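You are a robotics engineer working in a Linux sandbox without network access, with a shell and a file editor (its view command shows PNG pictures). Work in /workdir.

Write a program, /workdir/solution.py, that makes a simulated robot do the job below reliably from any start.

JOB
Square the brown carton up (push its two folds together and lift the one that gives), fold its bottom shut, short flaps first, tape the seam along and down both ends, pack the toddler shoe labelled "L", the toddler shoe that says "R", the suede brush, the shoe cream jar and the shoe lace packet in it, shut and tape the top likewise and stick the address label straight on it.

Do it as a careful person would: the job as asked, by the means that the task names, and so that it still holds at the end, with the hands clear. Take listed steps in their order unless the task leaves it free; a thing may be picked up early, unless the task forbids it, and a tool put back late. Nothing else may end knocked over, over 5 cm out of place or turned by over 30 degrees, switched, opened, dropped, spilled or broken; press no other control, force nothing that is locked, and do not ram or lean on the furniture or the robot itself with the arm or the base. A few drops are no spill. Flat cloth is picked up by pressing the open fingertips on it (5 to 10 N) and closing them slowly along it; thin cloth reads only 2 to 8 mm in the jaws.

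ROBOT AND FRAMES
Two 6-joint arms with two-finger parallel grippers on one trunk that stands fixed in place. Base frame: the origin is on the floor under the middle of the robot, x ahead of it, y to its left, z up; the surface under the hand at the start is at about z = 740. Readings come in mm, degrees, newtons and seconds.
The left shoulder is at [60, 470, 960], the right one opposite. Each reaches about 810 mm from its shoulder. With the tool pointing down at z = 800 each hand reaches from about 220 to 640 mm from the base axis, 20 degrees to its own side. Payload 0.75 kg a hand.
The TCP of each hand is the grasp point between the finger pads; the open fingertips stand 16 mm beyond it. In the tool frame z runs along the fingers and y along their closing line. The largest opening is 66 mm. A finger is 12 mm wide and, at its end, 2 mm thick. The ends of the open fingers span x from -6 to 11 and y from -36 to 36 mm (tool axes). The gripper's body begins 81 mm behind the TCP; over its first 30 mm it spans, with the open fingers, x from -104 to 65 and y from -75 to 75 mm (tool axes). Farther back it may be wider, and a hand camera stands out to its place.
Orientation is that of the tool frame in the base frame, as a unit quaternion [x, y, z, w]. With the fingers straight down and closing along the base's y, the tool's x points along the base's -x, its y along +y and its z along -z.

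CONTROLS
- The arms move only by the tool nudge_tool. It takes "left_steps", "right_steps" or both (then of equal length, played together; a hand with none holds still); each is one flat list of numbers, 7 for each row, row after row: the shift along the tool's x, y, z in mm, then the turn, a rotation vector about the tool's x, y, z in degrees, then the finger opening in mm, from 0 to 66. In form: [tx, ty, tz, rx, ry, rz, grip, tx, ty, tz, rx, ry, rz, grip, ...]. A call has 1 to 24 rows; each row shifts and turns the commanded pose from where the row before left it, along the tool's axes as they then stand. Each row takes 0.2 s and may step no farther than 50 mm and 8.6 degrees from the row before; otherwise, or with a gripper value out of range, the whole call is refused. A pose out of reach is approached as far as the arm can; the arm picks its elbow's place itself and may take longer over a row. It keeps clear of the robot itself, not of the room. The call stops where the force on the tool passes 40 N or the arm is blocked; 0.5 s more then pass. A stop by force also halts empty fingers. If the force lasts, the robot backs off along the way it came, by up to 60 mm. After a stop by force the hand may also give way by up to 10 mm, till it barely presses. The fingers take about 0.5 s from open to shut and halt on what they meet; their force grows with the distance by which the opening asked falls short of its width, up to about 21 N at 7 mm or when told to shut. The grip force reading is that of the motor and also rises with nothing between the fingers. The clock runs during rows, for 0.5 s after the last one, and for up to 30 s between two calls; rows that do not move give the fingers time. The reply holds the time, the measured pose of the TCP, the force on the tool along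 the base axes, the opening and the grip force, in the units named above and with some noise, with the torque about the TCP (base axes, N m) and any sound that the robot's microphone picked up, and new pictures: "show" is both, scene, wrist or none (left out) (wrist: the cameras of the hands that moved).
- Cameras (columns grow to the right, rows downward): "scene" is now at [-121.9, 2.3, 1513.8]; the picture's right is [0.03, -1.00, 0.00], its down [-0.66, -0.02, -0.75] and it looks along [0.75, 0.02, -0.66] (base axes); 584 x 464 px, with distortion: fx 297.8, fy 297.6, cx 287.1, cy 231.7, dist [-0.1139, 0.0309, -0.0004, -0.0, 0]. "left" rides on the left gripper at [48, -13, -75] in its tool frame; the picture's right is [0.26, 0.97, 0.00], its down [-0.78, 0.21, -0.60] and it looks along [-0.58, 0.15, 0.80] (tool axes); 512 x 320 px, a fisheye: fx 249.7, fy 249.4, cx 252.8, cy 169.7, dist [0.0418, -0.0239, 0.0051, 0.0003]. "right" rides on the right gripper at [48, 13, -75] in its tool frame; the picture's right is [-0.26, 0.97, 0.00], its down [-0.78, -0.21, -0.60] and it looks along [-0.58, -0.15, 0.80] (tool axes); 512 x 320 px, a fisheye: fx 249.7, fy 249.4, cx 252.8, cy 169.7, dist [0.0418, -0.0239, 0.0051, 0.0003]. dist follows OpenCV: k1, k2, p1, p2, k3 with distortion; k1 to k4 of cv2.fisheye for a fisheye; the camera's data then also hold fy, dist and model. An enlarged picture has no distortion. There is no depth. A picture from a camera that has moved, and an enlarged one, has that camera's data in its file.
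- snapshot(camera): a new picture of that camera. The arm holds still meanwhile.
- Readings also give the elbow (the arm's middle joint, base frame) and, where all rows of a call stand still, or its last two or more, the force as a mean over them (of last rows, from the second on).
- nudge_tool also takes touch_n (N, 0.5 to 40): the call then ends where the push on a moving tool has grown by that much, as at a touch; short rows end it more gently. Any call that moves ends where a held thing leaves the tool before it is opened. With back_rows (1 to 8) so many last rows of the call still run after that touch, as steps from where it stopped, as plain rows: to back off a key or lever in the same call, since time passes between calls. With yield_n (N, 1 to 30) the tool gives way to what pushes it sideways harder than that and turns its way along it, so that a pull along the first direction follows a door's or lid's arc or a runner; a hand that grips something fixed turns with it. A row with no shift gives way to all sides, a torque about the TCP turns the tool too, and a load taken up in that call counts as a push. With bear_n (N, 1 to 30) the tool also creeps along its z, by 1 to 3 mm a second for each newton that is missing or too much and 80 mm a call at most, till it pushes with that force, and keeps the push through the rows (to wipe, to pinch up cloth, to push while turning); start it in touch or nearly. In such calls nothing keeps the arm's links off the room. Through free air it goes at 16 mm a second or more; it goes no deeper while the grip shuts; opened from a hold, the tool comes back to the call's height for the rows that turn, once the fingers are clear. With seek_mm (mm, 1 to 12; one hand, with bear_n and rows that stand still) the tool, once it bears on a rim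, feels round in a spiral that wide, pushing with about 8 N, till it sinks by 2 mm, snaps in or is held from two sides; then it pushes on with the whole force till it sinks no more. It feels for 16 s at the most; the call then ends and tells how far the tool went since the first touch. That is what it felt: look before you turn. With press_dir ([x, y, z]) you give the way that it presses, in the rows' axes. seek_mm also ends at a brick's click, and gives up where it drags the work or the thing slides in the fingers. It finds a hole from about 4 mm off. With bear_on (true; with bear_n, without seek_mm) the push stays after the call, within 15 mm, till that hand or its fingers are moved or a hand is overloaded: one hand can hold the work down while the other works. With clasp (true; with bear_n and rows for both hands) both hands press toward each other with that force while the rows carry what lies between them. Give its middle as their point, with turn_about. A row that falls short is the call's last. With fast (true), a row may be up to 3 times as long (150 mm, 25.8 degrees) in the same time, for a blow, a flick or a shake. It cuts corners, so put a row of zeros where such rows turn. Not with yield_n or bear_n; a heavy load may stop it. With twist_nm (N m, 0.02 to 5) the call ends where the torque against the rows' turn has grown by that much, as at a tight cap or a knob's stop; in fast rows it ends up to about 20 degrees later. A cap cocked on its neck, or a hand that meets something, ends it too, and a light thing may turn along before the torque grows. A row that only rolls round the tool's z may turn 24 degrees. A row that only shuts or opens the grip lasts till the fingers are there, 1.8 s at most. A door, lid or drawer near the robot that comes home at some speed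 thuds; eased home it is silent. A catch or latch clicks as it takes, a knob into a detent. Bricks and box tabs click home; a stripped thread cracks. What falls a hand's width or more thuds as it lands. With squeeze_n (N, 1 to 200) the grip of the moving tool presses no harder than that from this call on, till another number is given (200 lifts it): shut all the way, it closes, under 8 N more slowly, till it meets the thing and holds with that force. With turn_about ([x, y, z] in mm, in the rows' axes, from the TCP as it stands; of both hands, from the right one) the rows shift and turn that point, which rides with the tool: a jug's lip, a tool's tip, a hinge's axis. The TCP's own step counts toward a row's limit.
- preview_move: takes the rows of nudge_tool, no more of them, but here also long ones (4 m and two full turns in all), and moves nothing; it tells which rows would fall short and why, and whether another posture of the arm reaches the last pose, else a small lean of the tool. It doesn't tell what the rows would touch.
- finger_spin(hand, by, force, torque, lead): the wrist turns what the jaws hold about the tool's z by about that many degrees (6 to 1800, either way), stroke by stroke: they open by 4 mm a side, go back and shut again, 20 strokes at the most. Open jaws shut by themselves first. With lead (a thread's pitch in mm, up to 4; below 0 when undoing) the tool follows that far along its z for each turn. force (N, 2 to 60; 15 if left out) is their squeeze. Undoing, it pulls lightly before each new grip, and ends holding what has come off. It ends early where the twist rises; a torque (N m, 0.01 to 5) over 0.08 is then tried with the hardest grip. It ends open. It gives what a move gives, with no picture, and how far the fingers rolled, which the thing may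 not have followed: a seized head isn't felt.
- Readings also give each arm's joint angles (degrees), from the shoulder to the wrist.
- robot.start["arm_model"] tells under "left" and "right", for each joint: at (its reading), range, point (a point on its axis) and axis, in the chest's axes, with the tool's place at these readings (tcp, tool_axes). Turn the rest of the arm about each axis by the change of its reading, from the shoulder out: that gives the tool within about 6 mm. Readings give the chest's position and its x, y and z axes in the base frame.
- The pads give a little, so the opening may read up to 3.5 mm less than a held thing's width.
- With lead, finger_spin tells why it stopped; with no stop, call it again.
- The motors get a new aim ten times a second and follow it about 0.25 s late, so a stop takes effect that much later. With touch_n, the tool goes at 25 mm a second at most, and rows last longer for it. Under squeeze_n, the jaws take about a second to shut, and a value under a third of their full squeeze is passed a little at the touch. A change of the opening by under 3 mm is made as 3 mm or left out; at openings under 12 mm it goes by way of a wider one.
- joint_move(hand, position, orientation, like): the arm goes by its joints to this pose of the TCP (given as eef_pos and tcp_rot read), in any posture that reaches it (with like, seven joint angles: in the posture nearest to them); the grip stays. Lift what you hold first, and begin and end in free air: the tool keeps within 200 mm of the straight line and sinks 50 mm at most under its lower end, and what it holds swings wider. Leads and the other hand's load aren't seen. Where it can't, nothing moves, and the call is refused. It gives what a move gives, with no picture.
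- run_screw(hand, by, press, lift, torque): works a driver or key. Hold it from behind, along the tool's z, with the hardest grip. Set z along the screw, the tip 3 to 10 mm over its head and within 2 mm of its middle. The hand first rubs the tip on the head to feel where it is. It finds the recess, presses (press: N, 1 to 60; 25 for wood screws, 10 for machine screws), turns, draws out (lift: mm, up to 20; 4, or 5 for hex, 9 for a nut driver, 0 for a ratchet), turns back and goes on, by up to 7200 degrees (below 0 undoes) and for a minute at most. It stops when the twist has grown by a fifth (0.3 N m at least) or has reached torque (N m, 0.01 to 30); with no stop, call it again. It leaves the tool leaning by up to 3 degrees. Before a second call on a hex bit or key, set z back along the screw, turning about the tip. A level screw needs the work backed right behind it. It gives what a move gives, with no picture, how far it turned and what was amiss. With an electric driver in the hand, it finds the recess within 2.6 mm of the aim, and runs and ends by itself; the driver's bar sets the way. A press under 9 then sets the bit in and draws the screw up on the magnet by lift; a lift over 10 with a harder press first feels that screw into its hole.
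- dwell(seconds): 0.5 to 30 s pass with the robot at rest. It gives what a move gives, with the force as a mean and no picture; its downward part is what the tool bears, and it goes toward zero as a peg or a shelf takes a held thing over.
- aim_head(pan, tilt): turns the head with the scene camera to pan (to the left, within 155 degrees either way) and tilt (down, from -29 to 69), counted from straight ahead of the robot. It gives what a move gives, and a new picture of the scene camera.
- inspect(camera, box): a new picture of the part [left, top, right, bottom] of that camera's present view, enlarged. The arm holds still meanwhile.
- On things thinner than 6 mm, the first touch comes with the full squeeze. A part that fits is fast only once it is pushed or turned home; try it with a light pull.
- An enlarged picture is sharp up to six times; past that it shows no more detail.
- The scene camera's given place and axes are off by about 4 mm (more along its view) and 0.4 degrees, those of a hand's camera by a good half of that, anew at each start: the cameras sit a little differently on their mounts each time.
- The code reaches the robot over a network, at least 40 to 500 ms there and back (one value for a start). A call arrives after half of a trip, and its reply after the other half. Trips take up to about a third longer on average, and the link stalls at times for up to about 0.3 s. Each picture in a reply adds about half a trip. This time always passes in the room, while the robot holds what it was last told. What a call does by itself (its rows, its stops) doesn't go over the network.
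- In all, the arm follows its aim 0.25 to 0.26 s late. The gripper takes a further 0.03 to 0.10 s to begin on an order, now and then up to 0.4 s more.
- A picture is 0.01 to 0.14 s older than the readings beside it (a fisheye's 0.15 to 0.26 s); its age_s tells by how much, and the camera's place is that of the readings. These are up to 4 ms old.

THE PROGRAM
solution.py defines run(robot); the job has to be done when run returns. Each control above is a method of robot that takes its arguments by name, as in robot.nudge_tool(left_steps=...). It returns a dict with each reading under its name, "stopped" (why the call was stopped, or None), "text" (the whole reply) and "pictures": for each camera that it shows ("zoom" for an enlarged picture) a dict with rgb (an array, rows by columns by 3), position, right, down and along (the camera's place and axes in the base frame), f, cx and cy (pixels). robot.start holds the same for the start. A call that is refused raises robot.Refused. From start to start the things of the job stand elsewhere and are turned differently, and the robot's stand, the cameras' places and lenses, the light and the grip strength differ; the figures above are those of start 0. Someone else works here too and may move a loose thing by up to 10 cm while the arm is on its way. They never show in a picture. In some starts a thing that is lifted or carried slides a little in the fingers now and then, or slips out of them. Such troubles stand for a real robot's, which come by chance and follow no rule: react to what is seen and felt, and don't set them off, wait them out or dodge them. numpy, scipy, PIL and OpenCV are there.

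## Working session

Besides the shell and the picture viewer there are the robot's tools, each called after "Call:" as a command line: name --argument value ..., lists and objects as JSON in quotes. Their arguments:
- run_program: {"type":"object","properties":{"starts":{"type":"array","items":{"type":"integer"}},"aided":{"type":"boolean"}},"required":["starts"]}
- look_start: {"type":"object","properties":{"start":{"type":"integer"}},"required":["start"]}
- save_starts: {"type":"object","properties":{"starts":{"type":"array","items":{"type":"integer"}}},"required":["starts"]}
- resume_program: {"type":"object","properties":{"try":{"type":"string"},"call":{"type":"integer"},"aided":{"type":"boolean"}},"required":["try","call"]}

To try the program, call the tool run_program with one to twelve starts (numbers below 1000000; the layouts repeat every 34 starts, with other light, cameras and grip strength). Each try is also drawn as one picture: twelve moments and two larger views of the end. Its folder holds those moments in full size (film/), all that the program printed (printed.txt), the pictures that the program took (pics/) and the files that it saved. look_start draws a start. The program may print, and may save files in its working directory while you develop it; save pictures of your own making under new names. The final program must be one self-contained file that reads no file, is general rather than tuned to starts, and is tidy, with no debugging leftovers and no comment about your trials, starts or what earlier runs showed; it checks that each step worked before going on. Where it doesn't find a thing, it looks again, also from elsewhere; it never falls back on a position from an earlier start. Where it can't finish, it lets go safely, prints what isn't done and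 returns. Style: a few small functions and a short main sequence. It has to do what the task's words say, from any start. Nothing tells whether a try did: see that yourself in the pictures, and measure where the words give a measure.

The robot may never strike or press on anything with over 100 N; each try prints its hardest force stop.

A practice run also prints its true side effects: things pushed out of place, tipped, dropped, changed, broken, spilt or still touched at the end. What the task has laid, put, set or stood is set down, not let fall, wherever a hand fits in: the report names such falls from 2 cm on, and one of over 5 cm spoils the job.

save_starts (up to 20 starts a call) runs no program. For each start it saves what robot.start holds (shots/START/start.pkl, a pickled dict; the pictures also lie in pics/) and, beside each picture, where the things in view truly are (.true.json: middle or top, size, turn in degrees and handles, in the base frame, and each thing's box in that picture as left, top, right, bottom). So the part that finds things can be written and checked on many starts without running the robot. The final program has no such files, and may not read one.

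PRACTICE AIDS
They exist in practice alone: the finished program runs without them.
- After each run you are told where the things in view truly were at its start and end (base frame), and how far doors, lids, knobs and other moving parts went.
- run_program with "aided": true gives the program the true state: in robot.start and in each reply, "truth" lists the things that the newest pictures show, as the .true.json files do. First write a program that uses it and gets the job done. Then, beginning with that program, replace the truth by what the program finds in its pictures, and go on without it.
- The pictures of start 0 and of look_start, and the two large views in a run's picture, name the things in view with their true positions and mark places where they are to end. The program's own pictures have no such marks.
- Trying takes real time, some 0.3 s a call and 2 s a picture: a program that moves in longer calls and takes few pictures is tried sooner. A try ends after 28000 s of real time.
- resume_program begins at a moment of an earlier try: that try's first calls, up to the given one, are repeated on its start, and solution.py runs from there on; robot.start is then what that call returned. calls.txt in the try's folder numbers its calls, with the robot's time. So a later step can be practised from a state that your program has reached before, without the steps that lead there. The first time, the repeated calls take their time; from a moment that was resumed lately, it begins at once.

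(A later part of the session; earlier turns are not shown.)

```bash
cd /workdir && ls && wc -l src/*.py && cat src/k_main.py
```

```text
P
dev
pics
runs
shots
solution.py
src
start0
tools
v
  244 src/a_kin.py
  240 src/b_rig.py
  116 src/c_view.py
  121 src/d_cal.py
  106 src/e_things.py
  122 src/f_carton.py
  120 src/f_track.py
  248 src/g_fold.py
  225 src/h_tape.py
  242 src/i_pack.py
   81 src/j_plan.py
  276 src/k_main.py
 2141 total


# ---------------------------------------------------------------- the steps of the job

def survey(rig):
    """Learns how far arms and cameras are off, and finds what is on the table."""
    rig.blocks['unseen'] = [box(pose(), (200, -700, 700), (900, 700, 815)), box(pose(), (620, -450, 700), (900, 450, 1040))]
    rig.park(*SIDE)
    rig.overview = View(rig.call('aim_head', pan=0, tilt=52)['pictures']['scene'])
    note_carton(rig, Flat(spot(420, 105, 0)).find(rig.overview, 225))
    note_carton(rig, Flat(survey_flat(rig, look_at_carton(rig).place)))
    unmoved(rig)
    rig.overview.hide(corners(rig.carton.boxes()))
    rig.leaflet = find_placard(rig.overview)
    rig.blocks['leaflet'] = [box(rig.leaflet @ turn(LEFT, 26), (0, -225, -60), (150, 225, 320))]
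    for hand in SIDE:
        look_round(rig, hand)
    del rig.blocks['unseen']


def make_room(rig):
    """Draws the tape gun aside if the hand could not take it from beside the carton at the usual work place."""
    gun, carton = look_at_gun(rig), box(USUAL, (-88, -123, 0), (88, 123, ON_FLAPS + LID))

    def eases(place):
        yield distance(at(place @ on_gun(85, 0), hand_points(50)), [carton]) + 8
        yield 15 if place is gun else drawing_ease(rig, gun, place)

    with rig.without('gun'):
        aside = best_place([(0, gun)] + [(8 + d / 20, shifted(gun, -d * LEFT)) for d in range(30, 111, 10)], eases)
    if aside is not gun:
        shift_gun(rig, gun, aside)


def square_up(rig):
    """Draws the flat carton to where there is room for it, and opens it into a tube."""
    rig.work = choose_work_place(rig, ON_FLAPS, USUAL[:2, 3], lambda work: shutting_eases(rig, work))
    goal = choose_flat_place(rig, rig.carton.place, rig.work)
    if goal is not rig.carton.place:
        slide_flat(rig, rig.carton.place, goal)
        expect(gap(look_at_carton(rig).place, goal) < 25, 'the flat carton has not followed the fingers')
    lift_fold(rig, rig.carton.place, (0, 1.5, -1.5, 3, 0)[rig.fails])
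    rig.holder = 'right'
    note_carton(rig, Carton(rig.carton.place, LYING, flaps(), flaps()))


def true_up(rig):
    """The hand that holds the tube down leans it till its walls stand square, and then bears on it firmly."""
    arm = rig.arms[rig.holder]
    for _ in range(3):
        if abs(look_at_carton(rig, 40).shear) < 1.3:
            break
        rig.move(speed=25, rest=2, **{arm.hand: shifted(arm.aim, -170 * sin(rig.carton.shear) * rig.carton.place[:3, 1])})
    if arm is rig.right and arm.force[2] < 24:
        rig.move(speed=25, rest=2, right=arm.pushing(arm.aim, (arm.force[2] - 26) * UP))
    return rig.carton.place


def start_near_short(rig):
    fold_lying(rig, true_up(rig), 'left')
    confirm_flaps(rig, flaps(near=STARTED), 'the short flap has sprung open')


def start_far_short(rig):
    if rig.holder == 'right':
        take_over(rig, rig.carton.place)
        rig.holder = 'left'
    flat = true_up(rig)
    fold_lying(rig, flat, 'right')
    confirm_flaps(rig, flaps(near=STARTED, far=STARTED), 'the short flap has sprung open')
    rig.move(left=[on_tube(flat, 50), shifted(on_tube(flat, 70), flat[:3, :3] @ (-80, 160, 0))])
    rig.holder = None


def upend(rig, move, expected, otherwise):
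    """Lets the picture tell whether a move has worked: the carton may stand as it should though it has slipped."""
    try:
        move()
    except Trouble as trouble:
        otherwise = str(trouble)
        withdraw(rig)
    confirm(rig, expected, otherwise, 0.6)


def stand_bottom_up(rig):
    flat = look_at_carton(rig).place
    standing = Carton(raised(rig.work, -ON_FLAPS), move_by(z=ON_FLAPS), rig.carton.upper, flaps())
    upend(rig, lambda: stand_up(rig, flat, rig.work), standing, 'the carton does not stand')


def in_reach(rig, eases=shutting_eases):
    """The carton's frame; if it has strayed too far from the work place, it is first carried back."""
    with rig.without('carton'):
        here, there = (min(eases(rig, frame)) for frame in (rig.carton.frame, rig.work))
    if here < min(there - 7, 0):
        carry(rig, moving(rig.carton.frame, rig.work))
        rig.carton.place = rig.work @ inv(rig.carton.attitude)
        look_at_carton(rig)
    return rig.carton.frame


def fold_shorts(rig):
    sink_shorts(rig, in_reach(rig), min(rig.carton.upper[1], STARTED))
    confirm_flaps(rig, flaps(near=68, far=75), 'the short flaps have sprung open')


def fold_first_long(rig):
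    fold_right_long(rig, in_reach(rig))
    confirm_flaps(rig, flaps(48, 88, 0, 86), 'the long flap has sprung open')


def fold_last_long(rig):
    fold_left_long(rig, in_reach(rig))
    confirm_flaps(rig, SHUT, 'the long flaps are not down')
    rig.holder = 'left'


def tape_seam(rig):
    """Tapes the seam while the left hand holds it shut, and once more if the tape has gaps."""
    if not rig.holder:
        fold_last_long(rig)
    work = rig.carton.frame
    gun = take_gun(rig, work)
    rig.holder, rig.carton.upper = None, LOOSE
    with or_else(lambda: put_gun(rig, gun, work)):
        roll_tape(rig, work)
        put_gun(rig, gun, work)
    rig.park('right')
    confirm_flaps(rig, SHUT, 'the tape does not hold the flaps')
    expect(tape_on(rig) or rig.fails > 1, 'a part of the seam is without tape')


def turn_over(rig):
    high = in_reach(rig)
    low = choose_work_place(rig, UPRIGHT, high[:2, 3], lambda work: turning_eases(rig, high, work))
    upright = Carton(raised(low, -UPRIGHT), move_by(z=UPRIGHT), flaps(), SHUT)
    upend(rig, lambda: carry(rig, turning(high, low)), upright, 'the carton has not turned over')
    rig.work = low
    rig.park('right')


def choose_thing(rig):
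    """The next thing to pack and how to take it; one that lies too far off is drawn in first."""
    for _ in range(6):
        look_round(rig, 'left')
        plans = {name: plan_grasp(rig, name) for name in WANTED['left'] if name not in rig.packed}
        name = max(plans, key=lambda name: min(plans[name][0], 4))
        if plans[name][0] >= 0:
            return name, *plans[name][1:]
        draw_in(rig, max(plans, key=lambda name: plan_drawing(rig, name)[0]))
        rig.park('left')
    raise Trouble('none of the things can be taken')


def pack_one(rig):
    """Packs a thing; one that slips out of the fingers over the open carton is in it, too."""
    if len(rig.packed) == len(WANTED['left']):
        return
    rig.park('left')
    look_at_carton(rig)
    work = in_reach(rig, packing_eases)
    name, place, lean = choose_thing(rig)
    kind = kind_of(name)
    way = lowering(work, kind, *slot(kind, rig.packed), lean)
    hand = pick(rig, name, place, lean)
    with or_else(lambda: put_back(rig, kind, hand)):
        try:
            rig.move(left=raised(hand, 70))
            rig.go('left', densely(way))
            unmoved(rig)
            set_down(rig, kind, way)
        finally:
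            if not carrying_one(rig, kind) and (abs(at(inv(work), rig.left.tcp[:3, 3])[:2]) < (75, 110)).all():
                rig.packed.append(name)


def fetch_label(rig):
    rig.park('left')
    look_at_carton(rig)
    work = in_reach(rig) if rig.fails else rig.carton.frame
    label = raised(look_at(rig, 'right', 'label'), LABEL_HIGH)
    goal, az = plan_label(rig, label, work)
    take_label(rig, label, goal, az)
    expect(label_over(rig, goal), 'the label is not in the fingers')
    rig.holder, rig.labelling = 'right', (inv(work) @ goal, az)


def stick_label(rig):
    goal, az = rig.labelling
    with suppress(Trouble):
        unmoved(rig)
    lay_label(rig, rig.carton.frame @ goal, az)
    rig.holder = None
    rig.park('right')


def smooth_label(rig):
    goal, _ = rig.labelling
    press_label(rig, rig.carton.frame @ goal)
    rig.park('left')
    expect(label_straight(rig, look_at_carton(rig).frame @ goal), 'the label is not straight on the lid')


def gun_back_home(rig):
    """Draws the gun back to where it lay at first, or close by if the carton is in the way."""
    astray = lambda gun: gap(gun, rig.gun_home) > 35 or size(twist(gun, rig.gun_home)) > 15
    gun = look_at_gun(rig)
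    if astray(gun):
        places = [(size(d) / 5, shifted(rig.gun_home, (*d, 0))) for d in product((-12, 0, 12), (-22, -11, 0))]
        with rig.without('gun'):
            goal = best_place(places, lambda place: [drawing_ease(rig, gun, place)])
        expect(not astray(shift_gun(rig, gun, goal)), 'the tape gun has not followed the hand')


def let_go(rig, arm):
    """Lowers what the hand holds till it rests on something, and opens the fingers."""
    with suppress(Trouble):
        for touch, way in ((None, 8), (12, 500)):
            rig.move(speed=25, touch=touch, **{arm.hand: raised(arm.aim, np.clip(TABLE + 30 - arm.aim[2, 3], -way, 0))})
    rig.jaws(arm.hand, min(arm.width + 20, 66))


def withdraw(rig):
    """Lets go and takes the hands clear, but for one that holds the carton or the label: a stop has made that one slack."""
    for hand, arm in rig.arms.items():
        if hand == rig.holder:
            with suppress(Trouble):
                rig.move(speed=25, rest=1, **{hand: arm.aim})
            continue
        arm.aim = arm.tcp
        with suppress(Trouble):
            if arm.grip == 0 and arm.width > 1:
                let_go(rig, arm)
            arm.unload()
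            if arm.tcp[2, 3] < 1020:
                rig.move(speed=90, **{hand: raised(back(arm.aim, 45), 30)})
                rig.move(**{hand: raised(arm.aim, 50)})
        with suppress(Trouble):
            rig.park(hand)


def attempt(rig, what, step):
    """Tries a step up to five times, each time from a fresh look; says whether it has worked."""
    for rig.fails in range(5):
        try:
            if rig.fails and step is not survey:
                look_at_carton(rig)
            step(rig)
            return True
        except Trouble as trouble:
            print(f'Trouble while trying to {what}: {trouble}')
            withdraw(rig)
    return False


def shutting(end):
    return [(f'fold the short flaps of the {end}', fold_shorts), (f'fold a long flap of the {end}', fold_first_long),
            (f'fold the last flap of the {end}', fold_last_long), (f'tape the {end}', tape_seam)]


JOB = [('look the table over', survey), ('make room to work', make_room), ('square the carton up', square_up),
       ('start one short flap', start_near_short), ('start the other short flap', start_far_short),
       ('stand the carton bottom up', stand_bottom_up), *shutting('bottom'), ('turn the carton over', turn_over),
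       *[(f'pack the {nth} thing', pack_one) for nth in ('first', 'second', 'third', 'fourth', 'fifth')], *shutting('top'),
       ('fetch the label', fetch_label), ('stick the label on', stick_label), ('press the label down', smooth_label)]


def run(robot):
    rig = Rig(robot)
    undone = [what for what, _ in dropwhile(lambda step: attempt(rig, *step), JOB)]
    rig.holder = None
    withdraw(rig)
    if rig.gun_home is not None and not attempt(rig, 'put the tape gun back', gun_back_home):
        undone.append('put the tape gun back')
    withdraw(rig)
    print('Not done: ' + '; '.join(undone) if undone else 'All done.')
```

```bash
cd /workdir && cat src/d_cal.py src/f_track.py
```

```text
# ---------------------------------------------------------------- the flat carton, and what it tells of arms and cameras

CARD = (22, 48), 0.22, 0.3


def lens(side):
    """The hand camera in the tool frame."""
    return move_by(48, -13 * side, -75) @ turn(UP, 90 - 15 * side) @ turn(AHEAD, -36.7)


def hide_fingers(view, side, width):
    tool = view.pose @ inv(lens(side))
    for s in (1, -1):
        view.hide(at(tool, np.vstack([np.linspace((x * 9, s * (width / 2 + y * 5 - 3), 19), (x * 24, s * (width / 2 + y * 45 - 3), -75), 12)
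                                      for x in (-1, 1) for y in (0, 1)])))


def flat_box(flat):
    return box(flat, (-137, -290, 0), (137, 120, 14))


def flat_edges():
    """Points on the upper flaps' edges of the flat carton, the way out at each, and which of them belong to its outline."""
    rows = []
    for s in (1, -1):
        rows += [(s * 136.9, y, s, 0, 1) for y in np.linspace(-280, -60, 12)]
        rows += [(s * x, y, 0, out, outline) for x in np.linspace(60, 120, 5)
                 for y, out, outline in ((-287.1, -1, 1), (117.5, 1, 1), (-52.8, 1, 0), (-47.2, -1, 0))]
    rows += [(129.5, y, 1, 0, 2) for y in np.linspace(-40, 110, 8)] + [(-129.5, y, -1, 0, 2) for y in np.linspace(-40, 110, 8)]
    x, y, dx, dy, outline = np.transpose(rows)
    return np.c_[x, y, np.interp(y, (-50, 120), (13.7, 7.7))], np.c_[dx, dy, 0 * x], outline


def match_flat(view, flat, reach):
    points, out, outline = flat_edges()
    outer = at(flat, points + out), at(flat, points + np.cross(UP, out))
    clear = at(flat, points)[:, 0] > (215 if view.fisheye else 255)
    if reach > 6:
        pixels, normal, found = find_edges(view, cv2.GaussianBlur(view.colour(*CARD), (0, 0), 1), at(flat, points), outer, reach, 0.4)
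        return pixels, normal, found & clear & (outline > 0)
    pixels, normal, found = find_edges(view, cv2.GaussianBlur(view.rgb[..., 0] / 255, (0, 0), 0.6), at(flat, points), outer, reach, 0.07)
    return pixels, normal, found & clear & (outline < 2)


def calibrate(rig, flat, shots):
    """Fits the joints' zeros, the cameras' mounts and the flat carton's pose to pictures of it: (arm or None, joints, view)."""
    spread = np.r_[np.tile(np.r_[[0.5] * 3, [2.5] * 3, [1.5] * 6, [0.2] * 3], 2), 3, 3, 4, [0.3] * 3, 30, 30, 5]
    mount = lambda x: pose(x[:3], from_rotvec(x[3:]))
    home, points = vec(10, 0, 105, 0, 75, 0), flat_edges()[0]

    def apply(z):
        x = z * spread
        for arm, y in zip(rig.arms.values(), (x[:15], x[15:30])):
            arm.zero, arm.mount = y[:6], mount(y[9:])
            arm.shift = y[6:9] + (arm_frames(arm.side, home)[-1] - arm_frames(arm.side, home + y[:6])[-1])[:3, 3]
        rig.head_mount = mount(x[30:36])
        for arm, joints, view in shots:
            view.pose = arm.error(joints) @ view.given @ arm.mount if arm else view.given @ rig.head_mount
        return flat @ move_by(*x[36:38]) @ turn(UP, x[38])

    def residual(z):
        placed = at(apply(z), points)
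        return np.concatenate([misfit(view, placed, e) for (_, _, view), e in zip(shots, edges)])

    z = np.zeros(len(spread))
    for reach in (45, 25, 12, 5, 3, 2):
        edges = [match_flat(view, apply(z), reach) for _, _, view in shots]
        z = improve(residual, z, reach / 3)
    expect(np.median(abs(residual(z))) < 0.8, 'the pictures of the flat carton do not agree')
    return apply(z)


def peering(side, target, far, hand):
    """The hand, turned as it is, at the place from which its camera sees the target that far off, above the fingers."""
    return shifted(hand, target - at(hand @ lens(side), (0, -0.2 * far, far)))


def looking(side, target, far, az, el, roll):
    return peering(side, target, far, point((0, 0, 0), bearing(target - shoulder(side)) + az * side, el, roll * side))


class Flat:
    """Where the carton lies while it is flat: its frame is the middle of its front wall."""

    def __init__(self, place, agreement=1):
        self.place, self.agreement = place, agreement

    @property
    def frame(self):
        return self.place @ move_by(0, -85, 10)

    def boxes(self):
        return [flat_box(self.place)]

    solid = boxes

    def find(self, view, reach):
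        """The flat carton as the view shows it, within reach of where it was."""
        x, y = self.place[:2, 3]
        outline, window = [prism(oblong(272, 405, 0, -85), 12)], (x - reach, x + reach, y - reach, y + reach)
        agreement, guess = likely_places(view, view.colour(*CARD), outline, window, range(-39, 46, 3), 5)[0]
        placed, z = lambda z: guess @ move_by(*z[:2] * 20) @ turn(UP, z[2] * 5), np.zeros(3)
        for reach in (12, 8, 5, 3):
            edges = match_flat(view, placed(z), reach)
            z = improve(lambda z: misfit(view, at(placed(z), flat_edges()[0]), edges), z, reach / 3)
        return Flat(placed(z), agreement)


def survey_flat(rig, flat):
    """Looks at the flat carton with all three cameras, from wrist postures that differ widely."""
    shots = [(None, None, rig.zoom(at(flat, (0, -85, 10)), 240))]
    for hand, side in SIDE.items():
        for az, el, roll in ((0, 88, 0), (-30, 70, 70), (10, 52, 140), (30, 70, -70), (-10, 52, -140)):
            poses = (looking(side, at(flat, (0, y * side - 85, 12)), 240, az, el - lower, roll) for y in (40, 90, 140) for lower in (0, 12, 24))
            for t in list(filter(lambda t: room(side, [t]) > 8 and t[2, 3] > 855, poses))[:1]:
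                rig.go(hand, [t])
                shots.append((rig.arms[hand], rig.arms[hand].joints, rig.snap(hand)))
        rig.park(hand)
    return calibrate(rig, flat, shots)


# ---------------------------------------------------------------- keeping track of what is where

WANTED = {'left': ('shoe', 'other shoe', 'brush', 'jar', 'packet'), 'right': ('gun', 'label')}
AREAS = {'left': (250, 850, 0, 650), 'right': (280, 720, -650, -80)}
LOOKOUTS = (470, 470), (560, 250), (680, 420), (340, 300), (620, 100)
SURE = {'shoe': 0.25, 'brush': 0.38, 'packet': 0.25, 'jar': 0.3, 'gun': 0.13, 'label': 0.35}


def kind_of(name):
    return name.split()[-1]


def note(rig, name, place=None):
    """Keeps where a thing lies; without a place, forgets it."""
    rig.places.pop(name, None), rig.blocks.pop(name, None)
    if place is not None:
        rig.places[name] = place
        rig.blocks[name] = (gun_boxes(raised(place, GUN_HIGH)) if name == 'gun' else
                            [box(place, (-57, -52, 0), (90, 52, 78))] if name == 'label' else [thing_box(kind_of(name), place)])


def sightings(rig, view, kind, window):
    """The poses of things of that kind on the table; what is in the carton or drawn on the leaflet does not count."""
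    view.hide(corners(rig.carton.boxes()))
    view.hide(at(rig.leaflet, shell((10, -205, 10), (60, 205, 290), 999)))
    return [place for sure, place in find(view, kind, window) if sure > SURE[kind]]


def take_stock(rig, view, names, window):
    """Notes each thing seen under the name of the nearest one known."""
    for kind in dict.fromkeys(map(kind_of, names)):
        free = [name for name in names if kind_of(name) == kind]
        for place in sightings(rig, view, kind, window)[:len(free)]:
            name = min(free, key=lambda name: gap(rig.places[name], place) if name in rig.places else 40)
            free.remove(name)
            note(rig, name, place)


def viewpoint(side, target, far):
    """A pose with room to spare from which the hand's camera sees the target."""
    views = (looking(side, target, far, 0, el, roll) for el in (70, 55, 40) for roll in (140, 90, 0))
    return max(views, key=lambda t: min(room(side, [t]), 12))


def look_round(rig, hand):
    """Looks for the things on that side with the scene camera, and for those still missing with the hand's camera."""
    side, window = SIDE[hand], AREAS[hand]
    names = [name for name in WANTED[hand] if name not in rig.packed]
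    missing = lambda: [name for name in names if name not in rig.places]
    take_stock(rig, rig.zoom(vec(np.mean(window[:2]), np.mean(window[2:]), TABLE + 30), 300), names, window)
    for x, y in LOOKOUTS:
        if missing():
            with suppress(Trouble):
                rig.go(hand, [viewpoint(side, vec(x, y * side, TABLE), 340)])
                take_stock(rig, rig.snap(hand), names, window)
    expect(not missing(), f'not to be found: {", ".join(missing())}')


def look_closely(rig, hand, name):
    """The pose of a thing as the hand's camera sees it, which has to be about where it was."""
    was = rig.places[name]
    x, y = was[:2, 3]
    place = min(sightings(rig, rig.snap(hand), kind_of(name), (x - 120, x + 120, y - 120, y + 120)), key=lambda t: gap(t, was), default=None)
    note(rig, name, place)
    expect(place is not None and gap(place, was) < 35, f'the {name} is not where it was')
    return place


def look_at(rig, hand, name):
    """Takes the hand's camera to a thing, after looking round for it if need be, and gives its pose."""
    if name not in rig.places:
        look_round(rig, hand)
    middle = at(rig.places[name], np.vstack(SHAPES[kind_of(name)]).mean(0))
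    rig.go(hand, [viewpoint(SIDE[hand], middle, 250 if name == 'gun' else 200)], grip=66)
    return look_closely(rig, hand, name)


def note_carton(rig, carton):
    rig.carton, rig.blocks['carton'] = carton, carton.solid()
    return carton


def carton_view(rig, carton):
    """The scene camera's view of the carton without the other things, some of which are of its colour."""
    view = rig.zoom(carton.frame[:3, 3], 270)
    for name in rig.places:
        view.hide(corners(rig.blocks[name]))
    return view


def look_at_carton(rig, reach=120):
    carton = rig.carton.find(carton_view(rig, rig.carton), reach)
    expect(carton.agreement > 0.4, 'the carton is not to be seen as it should be')
    return note_carton(rig, carton)


def unmoved(rig):
    """Checks, with the hands on their way, that the carton has stayed where it was."""
    now = rig.carton.find(carton_view(rig, rig.carton), 120)
    if now.agreement > 0.5 and gap(now.frame, rig.carton.frame) > 15:
        note_carton(rig, now)
        raise Trouble('the carton has been moved')


def confirm(rig, expected, otherwise, least=0.4):
    """Checks that the carton has gone from its last state to the expected one."""
    view = carton_view(rig, expected)
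    before, expected = rig.carton.find(view, 60), expected.find(view, 60)
    done = expected.agreement > max(before.agreement - 0.04, least)
    if done or before.agreement > 0.4:
        note_carton(rig, expected if done else before)
    expect(done, otherwise)


def confirm_flaps(rig, upper, otherwise):
    expected = copy(rig.carton)
    expected.upper = upper
    confirm(rig, expected, otherwise)
```

```bash
cd /workdir && cat src/a_kin.py src/b_rig.py
```

```text
"""Squares a flat carton up, shuts and tapes its bottom, packs it, shuts and tapes its top and labels it.

Lengths are in mm and angles in degrees; a pose is a 4 x 4 matrix in the base frame.
"""
from contextlib import contextmanager, suppress
from copy import copy
from functools import cache
from itertools import dropwhile, product

import cv2
import numpy as np
from scipy.ndimage import map_coordinates
from scipy.spatial.transform import Rotation


class Trouble(Exception):
    """A step did not go as it should."""


def expect(holds, otherwise):
    if not holds:
        raise Trouble(otherwise)


@contextmanager
def or_else(undo):
    """Undoes a step that meets trouble, as far as that can be done."""
    try:
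        yield
    except Trouble:
        for _ in range(3):
            with suppress(Trouble):
                undo()
                break
        raise


# ---------------------------------------------------------------- geometry

TABLE = 740.0
AHEAD, LEFT, UP = np.eye(3)


def vec(*a):
    return np.array(a, float)


def size(v):
    return float(np.linalg.norm(v))


def sin(degrees):
    return np.sin(np.radians(degrees))


def cos(degrees):
    return np.cos(np.radians(degrees))


def wrap(degrees, period=360):
    return (degrees + period / 2) % period - period / 2


def bearing(v):
    return np.degrees(np.arctan2(v[1], v[0]))


def from_rotvec(v):
    return cv2.Rodrigues(np.radians(np.asarray(v, float)))[0]


def rotvec(m):
    return Rotation.from_matrix(m).as_rotvec(degrees=True)


def pose(p=(0, 0, 0), r=None):
    t = np.eye(4)
    t[:3, 3] = p
    if r is not None:
        t[:3, :3] = r
    return t


def move_by(x=0, y=0, z=0):
    return pose((x, y, z))


def turn(axis, degrees):
    return pose(r=from_rotvec(axis * degrees))


def spot(x, y, yaw, height=0):
    return pose((x, y, TABLE + height)) @ turn(UP, yaw)


def yaw_of(t):
    return bearing(t[:3, 0])


def inv(t):
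    return pose(-t[:3, :3].T @ t[:3, 3], t[:3, :3].T)


def at(t, p):
    return np.asarray(p, float) @ t[:3, :3].T + t[:3, 3]


def shifted(t, d):
    return pose(t[:3, 3] + d, t[:3, :3])


def raised(t, d):
    return shifted(t, UP * d)


def back(t, d):
    return t @ move_by(z=-d)


def gap(a, b):
    return size(a[:3, 3] - b[:3, 3])


def twist(a, b):
    return rotvec(a[:3, :3].T @ b[:3, :3])


def blend(a, b, s):
    return pose(a[:3, 3] + s * (b[:3, 3] - a[:3, 3]), a[:3, :3] @ from_rotvec(s * twist(a, b)))


def densely(poses, n=3):
    return [blend(a, b, s) for a, b in zip(poses, poses[1:]) for s in np.arange(n) / n] + [poses[-1]]


def point(tip, az, el, roll=0):
    """The TCP pose with the fingertips at tip, pointing to azimuth az and el below the level.

    At roll 0 the fingers close level and the hand camera is underneath."""
    return back(pose(tip) @ turn(UP, az) @ turn(LEFT, el + 90) @ turn(UP, roll), 16)


def box(frame, low, high):
    low, high = vec(*low), vec(*high)
    return frame @ pose((low + high) / 2), abs(high - low) / 2


def shell(low, high, step=28):
    """Points on the faces of a box."""
    grid = [np.linspace(a, b, 2 + int(abs(b - a) / step)) for a, b in zip(low, high)]
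    points = np.array(list(product(*grid)))
    return points[((points == low) | (points == high)).any(1)]


def distance(points, boxes):
    """The least distance of any of the points from any of the boxes, below zero inside one."""
    frames, halves = map(np.array, zip(*boxes))
    d = np.abs((points - frames[:, None, :3, 3]) @ frames[:, :3, :3]) - halves[:, None]
    return float((np.linalg.norm(np.maximum(d, 0), axis=2) + np.minimum(d.max(2), 0)).min())


# ---------------------------------------------------------------- the arms' build

SIDE = {'left': 1, 'right': -1}
UPPER, FORE, HAND, BEND = 305.9, 300.0, 200.0, 11.31
LIMITS = np.array([[-175, -104, 2, -175, -105, -175], [175, 70, 178, 175, 126, 175]], float)
GRIPPER = [((-22, -75, -108), (22, 75, -81)), ((20, -26, -100), (65, 26, -70)), ((-105, -23, -150), (-20, 23, -98)),
           ((-30, -32, -225), (30, 32, -108))]
GRIPPER_POINTS = np.vstack([shell(*part) for part in GRIPPER])
STAND = box(pose(), (-300, -620, 800), (195, 620, 833))
FIXTURES = [STAND, box(pose(), (-300, -2000, 600), (2000, 2000, TABLE)), box(pose(), (-280, -60, 800), (-90, 60, 1600))]


def finger_points(side, width):
    return np.vstack([np.linspace((6 * x, side * (width / 2 + 2 * y), 16), (22 * x, side * (width / 2 + 28 * y), -65), 6)
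                      for x in (-1, 1) for y in (0, 1)])


@cache
def hand_points(width):
    return np.vstack([GRIPPER_POINTS, finger_points(1, width), finger_points(-1, width)])


def shoulder(side):
    return vec(60, 470 * side, 960)


def arm_frames(side, q):
    """The frames after each joint, and the TCP last."""
    links = [pose(shoulder(side)), pose(), move_by(UPPER * sin(BEND), 0, UPPER * cos(BEND)), pose(), move_by(z=FORE), pose()]
    frames, t = [], pose()
    for link, axis, angle in zip(links, (-side * UP, LEFT, LEFT, -side * UP, LEFT, -side * UP), q):
        t = t @ link @ turn(axis, angle)
        frames.append(t)
    return frames + [t @ move_by(z=HAND)]


def torques(side, frames, where, force):
    """What a force at that place in the tool frame does to each joint, in N m."""
    hinges = [-side * f[:3, 2] if i in (0, 3, 5) else f[:3, 1] for i, f in enumerate(frames[:6])]
    return (hinges * np.cross([at(frames[6], where) - f[:3, 3] for f in frames[:6]], force)).sum(1) / 1000


def arm_boxes(side, q, width=66):
    f = arm_frames(side, q)
    fingers = [((-12, -width / 2 - 12, -25), (12, width / 2 + 12, 16)), ((-22, -width / 2 - 28, -81), (22, width / 2 + 28, -25))]
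    return [box(f[0], (-110, -80, -130), (80, 80, 40)), box(f[1], (-30, -35, 0), (85, 35, 320)),
            box(f[2], (-35, -45, -30), (35, 45, FORE))] + [box(f[6], *part) for part in GRIPPER + fingers]


def postures(side, t):
    """The joint angles (elbow up, wrist either way) that give the TCP pose t."""
    w = t[:3, 3] - HAND * t[:3, 2] - shoulder(side)
    d = size(w)
    if not 100 < d < UPPER + FORE - 0.5:
        return []
    q1 = -side * bearing(w)
    q2 = bearing((w[2], size(w[:2]))) - np.degrees(np.arccos((UPPER ** 2 + d * d - FORE ** 2) / (2 * UPPER * d))) - BEND
    q3 = BEND + np.degrees(np.arccos((d * d - UPPER ** 2 - FORE ** 2) / (2 * UPPER * FORE)))
    m = (turn(UP, -side * q1) @ turn(LEFT, q2 + q3)).T @ t
    q5 = np.degrees(np.arccos(np.clip(m[2, 2], -1, 1)))
    return [vec(q1, q2, q3, -side * bearing(s * m[:2, 2]), s * q5, -side * bearing((-s * m[2, 0], s * m[2, 1]))) for s in (1, -1)]


def nearest(qs, near):
    return min((near + wrap(q - near) for q in qs), key=lambda q: np.abs(q - near).sum())


def joint_room(q):
    return float(np.min(np.minimum(q - LIMITS[0], LIMITS[1] - q)))


def tracks(side, path):
    """For each wrist posture: the least room to a limit or a singular posture along the path, and its joint angles."""
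    choices = [postures(side, t) for t in path]
    found = []
    for track in np.unwrap(choices, axis=0, period=360).transpose(1, 0, 2) if all(choices) else []:
        jump = np.abs(np.diff(track, axis=0, prepend=track[:1])).max()
        found.append((min(joint_room(track), track[:, 2].min() - 35, np.abs(track[:, 4]).min() - 5, 90 - jump), track))
    return found


def room(side, path):
    return max((r for r, _ in tracks(side, path)), default=-99)


# ---------------------------------------------------------------- moving the arms

class Arm:
    """One arm: what it reads, what it was told, and how its true pose differs from the reading."""

    def __init__(self, hand, reply):
        self.hand, self.side = hand, SIDE[hand]
        self.zero, self.shift, self.mount = np.zeros(6), np.zeros(3), pose()
        self.drag, self.trim = np.zeros(6), np.zeros(6)
        self.grip = 66.0
        self.unload()
        self.read(reply)
        self.rebase()

    def unload(self):
        """The burden is the weight in the hand, with where it acts; the cargo is the outline of what is held."""
        self.burden, self.cargo = np.zeros(4), np.zeros((0, 3))

    def read(self, reply):
        self.raw = pose(reply[self.hand + '_eef_pos'], Rotation.from_quat(reply[self.hand + '_tcp_rot']).as_matrix())
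        self.joints = np.delete(reply[self.hand + '_joint angles'], 2)
        self.width, self.force = reply[self.hand + '_gripper_width'], vec(*reply[self.hand + '_contact_force'])

    def rebase(self):
        self.sent, self.aim, self.q = self.raw, self.tcp, self.joints.copy()

    def error(self, q):
        """What turns a pose as read at the joint angles q into the true one."""
        return shifted(arm_frames(self.side, q + self.zero)[-1], self.shift) @ inv(arm_frames(self.side, q)[-1])

    @property
    def tcp(self):
        return self.error(self.joints) @ self.raw

    def solve(self, t):
        qs = [q - self.zero for q in postures(self.side, shifted(t, -self.shift))]
        if not qs or joint_room(nearest(qs, self.q)) < 0:
            raise Trouble(f'a place is out of reach of the {self.hand} arm')
        return nearest(qs, self.q)

    def whirls(self, t):
        """Whether the step to t turns a joint too far for one row, as it does near a straight wrist."""
        return np.abs(self.solve(t) - self.q).max() > 16 and gap(self.aim, t) + size(twist(self.aim, t)) > 0.5

    def lead(self, t):
        """The pose to ask for so that the soft joints, with their friction and load, come to rest at t."""
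        q = self.solve(t)
        self.drag = np.clip(self.drag + (q - self.q) / 0.4, -1, 1)
        self.trim = self.trim * np.exp(-np.abs(q - self.q).max() / 15)
        self.q, self.aim = q, t
        f = arm_frames(self.side, q)
        held = torques(self.side, f, self.burden[:3], -UP * self.burden[3])
        load = held[1] + sum(m * size(f[i][:2, 3] - f[0][:2, 3]) for i, m in ((2, 0.0085), (4, 0.0060), (6, 0.0045)))
        friction = vec(0.13, 0.58 + 0.09 * load, 0.42 + 0.15 * held[2], 0.05, 0.3, 0.15)
        sag = vec(0, 0.28 + 0.18 * load, 0.25, 0, 0.05, 0) + held * vec(0, 0.06, 0.25, 1.2, 1.1, 5.5)
        return arm_frames(self.side, q - sag + friction * self.drag + self.trim)[-1]

    def pushing(self, t, force, where=(0, 0, 16)):
        """The pose to aim at so that the hand, held up at t, pushes with that force."""
        q = self.solve(t) + self.zero
        give = torques(self.side, arm_frames(self.side, q), where, force) * vec(0.3, 0.15, 0.2, 0.8, 0.6, 3.5)
        return shifted(arm_frames(self.side, q + give)[-1], self.shift)

    def rows_to(self, goal, n):
        rows = []
        for k in range(n, 0, -1):
            step = blend(self.sent, goal, 1 / k)
            rows.append([*(inv(self.sent) @ step)[:3, 3], *twist(self.sent, step), self.grip])
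            self.sent = step
        return np.round(rows, 4).tolist()

    def clearance(self, q, blocks):
        f = arm_frames(self.side, q + self.zero)
        hand = at(f[6], np.vstack([hand_points(self.grip), self.cargo]))
        forearm = np.linspace(f[2][:3, 3], f[4][:3, 3], 7)
        return min(distance(hand, blocks + arm_boxes(self.side, q)[:2]), distance(forearm, blocks) - 45)


def route(arm, goal, blocks):
    """Joint angles to pass through, in straight lines of joint space, so that the arm keeps clear of the blocks."""
    reach = vec(9, 9, 7, 3, 4, 2)
    span = lambda a, b: size((a - b) * reach)
    ends = [(q, arm.clearance(q, blocks) - 4) for q in (arm.joints, goal)]

    def free(a, b):
        way = np.linspace(a, b, 2 + int(span(a, b) / 25))
        way = np.random.default_rng(0).permutation(way)
        return all(arm.clearance(q, blocks) > min(35, *(c + 0.12 * span(q, e) for e, c in ends)) for q in way)

    if free(arm.joints, goal):
        return [goal]
    rng, trees = np.random.default_rng(1), ([[arm.joints]], [[goal]])
    for n in range(600):
        via = arm.joints + rng.uniform() * (goal - arm.joints) + rng.normal(0, 60 + n, 6) / reach
        via = np.clip(via, LIMITS[0] + vec(12, 12, 43, 12, 12, 12), LIMITS[1] - vec(12, 12, 40, 12, 12, 12))
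        ways = [min(tree, key=lambda way: span(way[-1], via)) + [via] for tree in trees]
        joined = [free(*way[-2:]) for way in ways]
        if all(joined):
            return ways[0][1:] + ways[1][-2::-1]
        for tree, way, ok in zip(trees, ways, joined):
            tree += [way] * ok
    raise Trouble(f'the {arm.hand} arm finds no free way')


class Rig:
    """The robot, with what is known of the things on the table."""

    def __init__(self, robot):
        self.robot = robot
        self.arms = {hand: Arm(hand, robot.start) for hand in SIDE}
        self.left, self.right = self.arms.values()
        self.head_mount, self.overview, self.heard = pose(), None, ''
        self.blocks, self.places, self.packed = {}, {}, []
        self.carton = self.leaflet = self.work = self.gun_home = self.hold = self.holder = self.labelling = None
        self.fails = 0

    @contextmanager
    def without(self, name):
        """Leaves that thing out of what is in the way."""
        kept = self.blocks.pop(name, [])
        try:
            yield
        finally:
            self.blocks.setdefault(name, kept)

    def call(self, control, **args):
        try:
            reply = getattr(self.robot, control)(**args)
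        except self.robot.Refused as refusal:
            raise Trouble(f'{control} was refused: {refusal}')
        if 'left_eef_pos' in reply:
            for arm in self.arms.values():
                arm.read(reply)
        self.heard += str(reply.get('heard') or '')
        if reply.get('stopped'):
            for hand, arm in self.arms.items():
                arm.sent = arm.raw
                if hand + '_steps' in args or hand == args.get('hand'):
                    arm.rebase()
            raise Trouble(reply['stopped'])
        return reply

    def move(self, speed=150, spin=40, grip=None, rest=0, touch=None, **paths):
        """Leads one hand or both through poses; grip is one opening or one for each hand."""
        paths = {self.arms[hand]: [p] if isinstance(p, np.ndarray) else p for hand, p in paths.items()}
        for arm in paths if grip is not None else []:
            arm.grip = grip[arm.hand] if isinstance(grip, dict) else grip
        steps = [[arm.aim for arm in paths]]
        for k in range(max(map(len, paths.values()))):
            legs = [(a, p[min(k, len(p) - 1)]) for a, p in zip(steps[-1], paths.values())]
            n = 1 + int(max(max(gap(a, b) / min(speed / 5, 35), size(twist(a, b)) / min(spin / 5, 6.5)) for a, b in legs) - 1e-6)
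            steps += [[blend(a, b, (i + 1) / n) for a, b in legs] for i in range(n)]
        rows, steps = {arm.hand + '_steps': [] for arm in paths}, steps[1:] + steps[-1:] * rest
        try:
            while steps:
                if any(arm.whirls(t) for arm, t in zip(paths, steps[0])):
                    steps.insert(0, [blend(arm.aim, t, 0.5) for arm, t in zip(paths, steps[0])])
                    continue
                goals = {arm: arm.lead(t) for arm, t in zip(paths, steps.pop(0))}
                n = 1 + int(max(max(gap(arm.sent, t) / 48, size(twist(arm.sent, t)) / 8.4) for arm, t in goals.items()))
                for arm, t in goals.items():
                    rows[arm.hand + '_steps'] += arm.rows_to(t, n)
        except Trouble:
            for arm in paths:
                self.swing(arm.hand, arm.joints)
            raise
        for k in range(0, len(next(iter(rows.values()))), 24):
            self.call('nudge_tool', **{name: sum(r[k:k + 24], []) for name, r in rows.items()}, **{'touch_n': touch} if touch else {})

    def settle(self, *hands, tries=2):
        """Takes out what is left between aim and pose in free air."""
        for _ in range(tries):
            off = [arm for arm in map(self.arms.get, hands) if gap(arm.tcp, arm.aim) > 1.5]
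            for arm in off:
                arm.trim = arm.trim + np.clip(0.9 * (arm.q - arm.solve(arm.tcp)), -2, 2)
            if off:
                self.move(rest=1, **{arm.hand: arm.aim for arm in off})

    def jaws(self, hand, width):
        self.move(grip=width, rest=2, **{hand: self.arms[hand].aim})
        return self.arms[hand].width

    def swing(self, hand, q):
        arm = self.arms[hand]
        arm.q, arm.trim, arm.drag = q, np.zeros(6), np.sign(np.round(q - arm.joints))
        arm.sent = arm.lead(shifted(arm_frames(arm.side, q + arm.zero)[-1], arm.shift))
        self.call('joint_move', hand=hand, position=arm.sent[:3, 3].tolist(), like=np.insert(q, 2, 0).tolist(),
                  orientation=Rotation.from_matrix(arm.sent[:3, :3]).as_quat().tolist())

    def obstacles(self, hand):
        other = self.right if hand == 'left' else self.left
        return FIXTURES + sum(self.blocks.values(), []) + arm_boxes(other.side, other.joints + other.zero, other.width)

    def go(self, hand, path, grip=None):
        """Takes the hand round all that is known to the start of the path, in the posture that suits the whole path."""
        arm = self.arms[hand]
        found = [(r, track[0] - arm.zero, track) for r, track in tracks(arm.side, [shifted(t, -arm.shift) for t in path])]
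        if not found:
            raise Trouble(f'a place is out of reach of the {hand} arm')
        _, goal, _ = min(found, key=lambda f: np.abs(f[1] - arm.joints).max() + np.abs(f[2][:, 3]).mean() + 30 * max(0, 12 - f[0]))
        start = arm.joints
        for via in route(arm, goal, self.obstacles(hand)):
            for q in straight_parts(arm.side, start, via):
                self.swing(hand, q)
            start = via
        if grip is not None:
            arm.grip = grip

    def park(self, *hands):
        for hand in hands:
            self.go(hand, [point((300, 490 * SIDE[hand], 1060), 0, 80)])

    def snap(self, hand):
        arm = self.arms[hand]
        view = View(self.call('nudge_tool', show='wrist', **{hand + '_steps': [0] * 6 + [arm.grip]})['pictures'][hand])
        view.pose = arm.error(arm.joints) @ view.given @ arm.mount
        hide_fingers(view, arm.side, arm.width)
        return view

    def zoom(self, centre, half):
        """The scene camera's view of what lies within half of centre."""
        high, wide = self.overview.rgb.shape[:2]
        reach = min(half * self.overview.f[1] / size(centre - self.overview.pose[:3, 3]), high / 2 - 1) * vec(wide / high, 1)
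        middle = np.clip(self.overview.project(centre)[0], reach, (wide, high) - reach)
        view = View(self.call('inspect', camera='scene', box=[int(v) for v in (*middle - reach, *middle + reach)])['pictures']['zoom'])
        view.pose = view.given @ self.head_mount
        for arm in self.arms.values():
            for frame, half in arm_boxes(arm.side, arm.joints + arm.zero, arm.width):
                view.hide(at(frame, shell(-half - 4, half + 4, 999)))
        return view


def straight_parts(side, a, b):
    """Splits a joint move till the tool keeps near the straight line of each part, as joint_move demands."""
    way = np.array([arm_frames(side, q)[-1][:3, 3] for q in np.linspace(a, b, 7)])
    if np.linalg.norm(way - np.linspace(way[0], way[-1], 7), axis=1).max() < 150 and way[:, 2].min() > way[[0, -1], 2].min() - 30:
        return [b]
    return straight_parts(side, a, (a + b) / 2) + straight_parts(side, (a + b) / 2, b)
```

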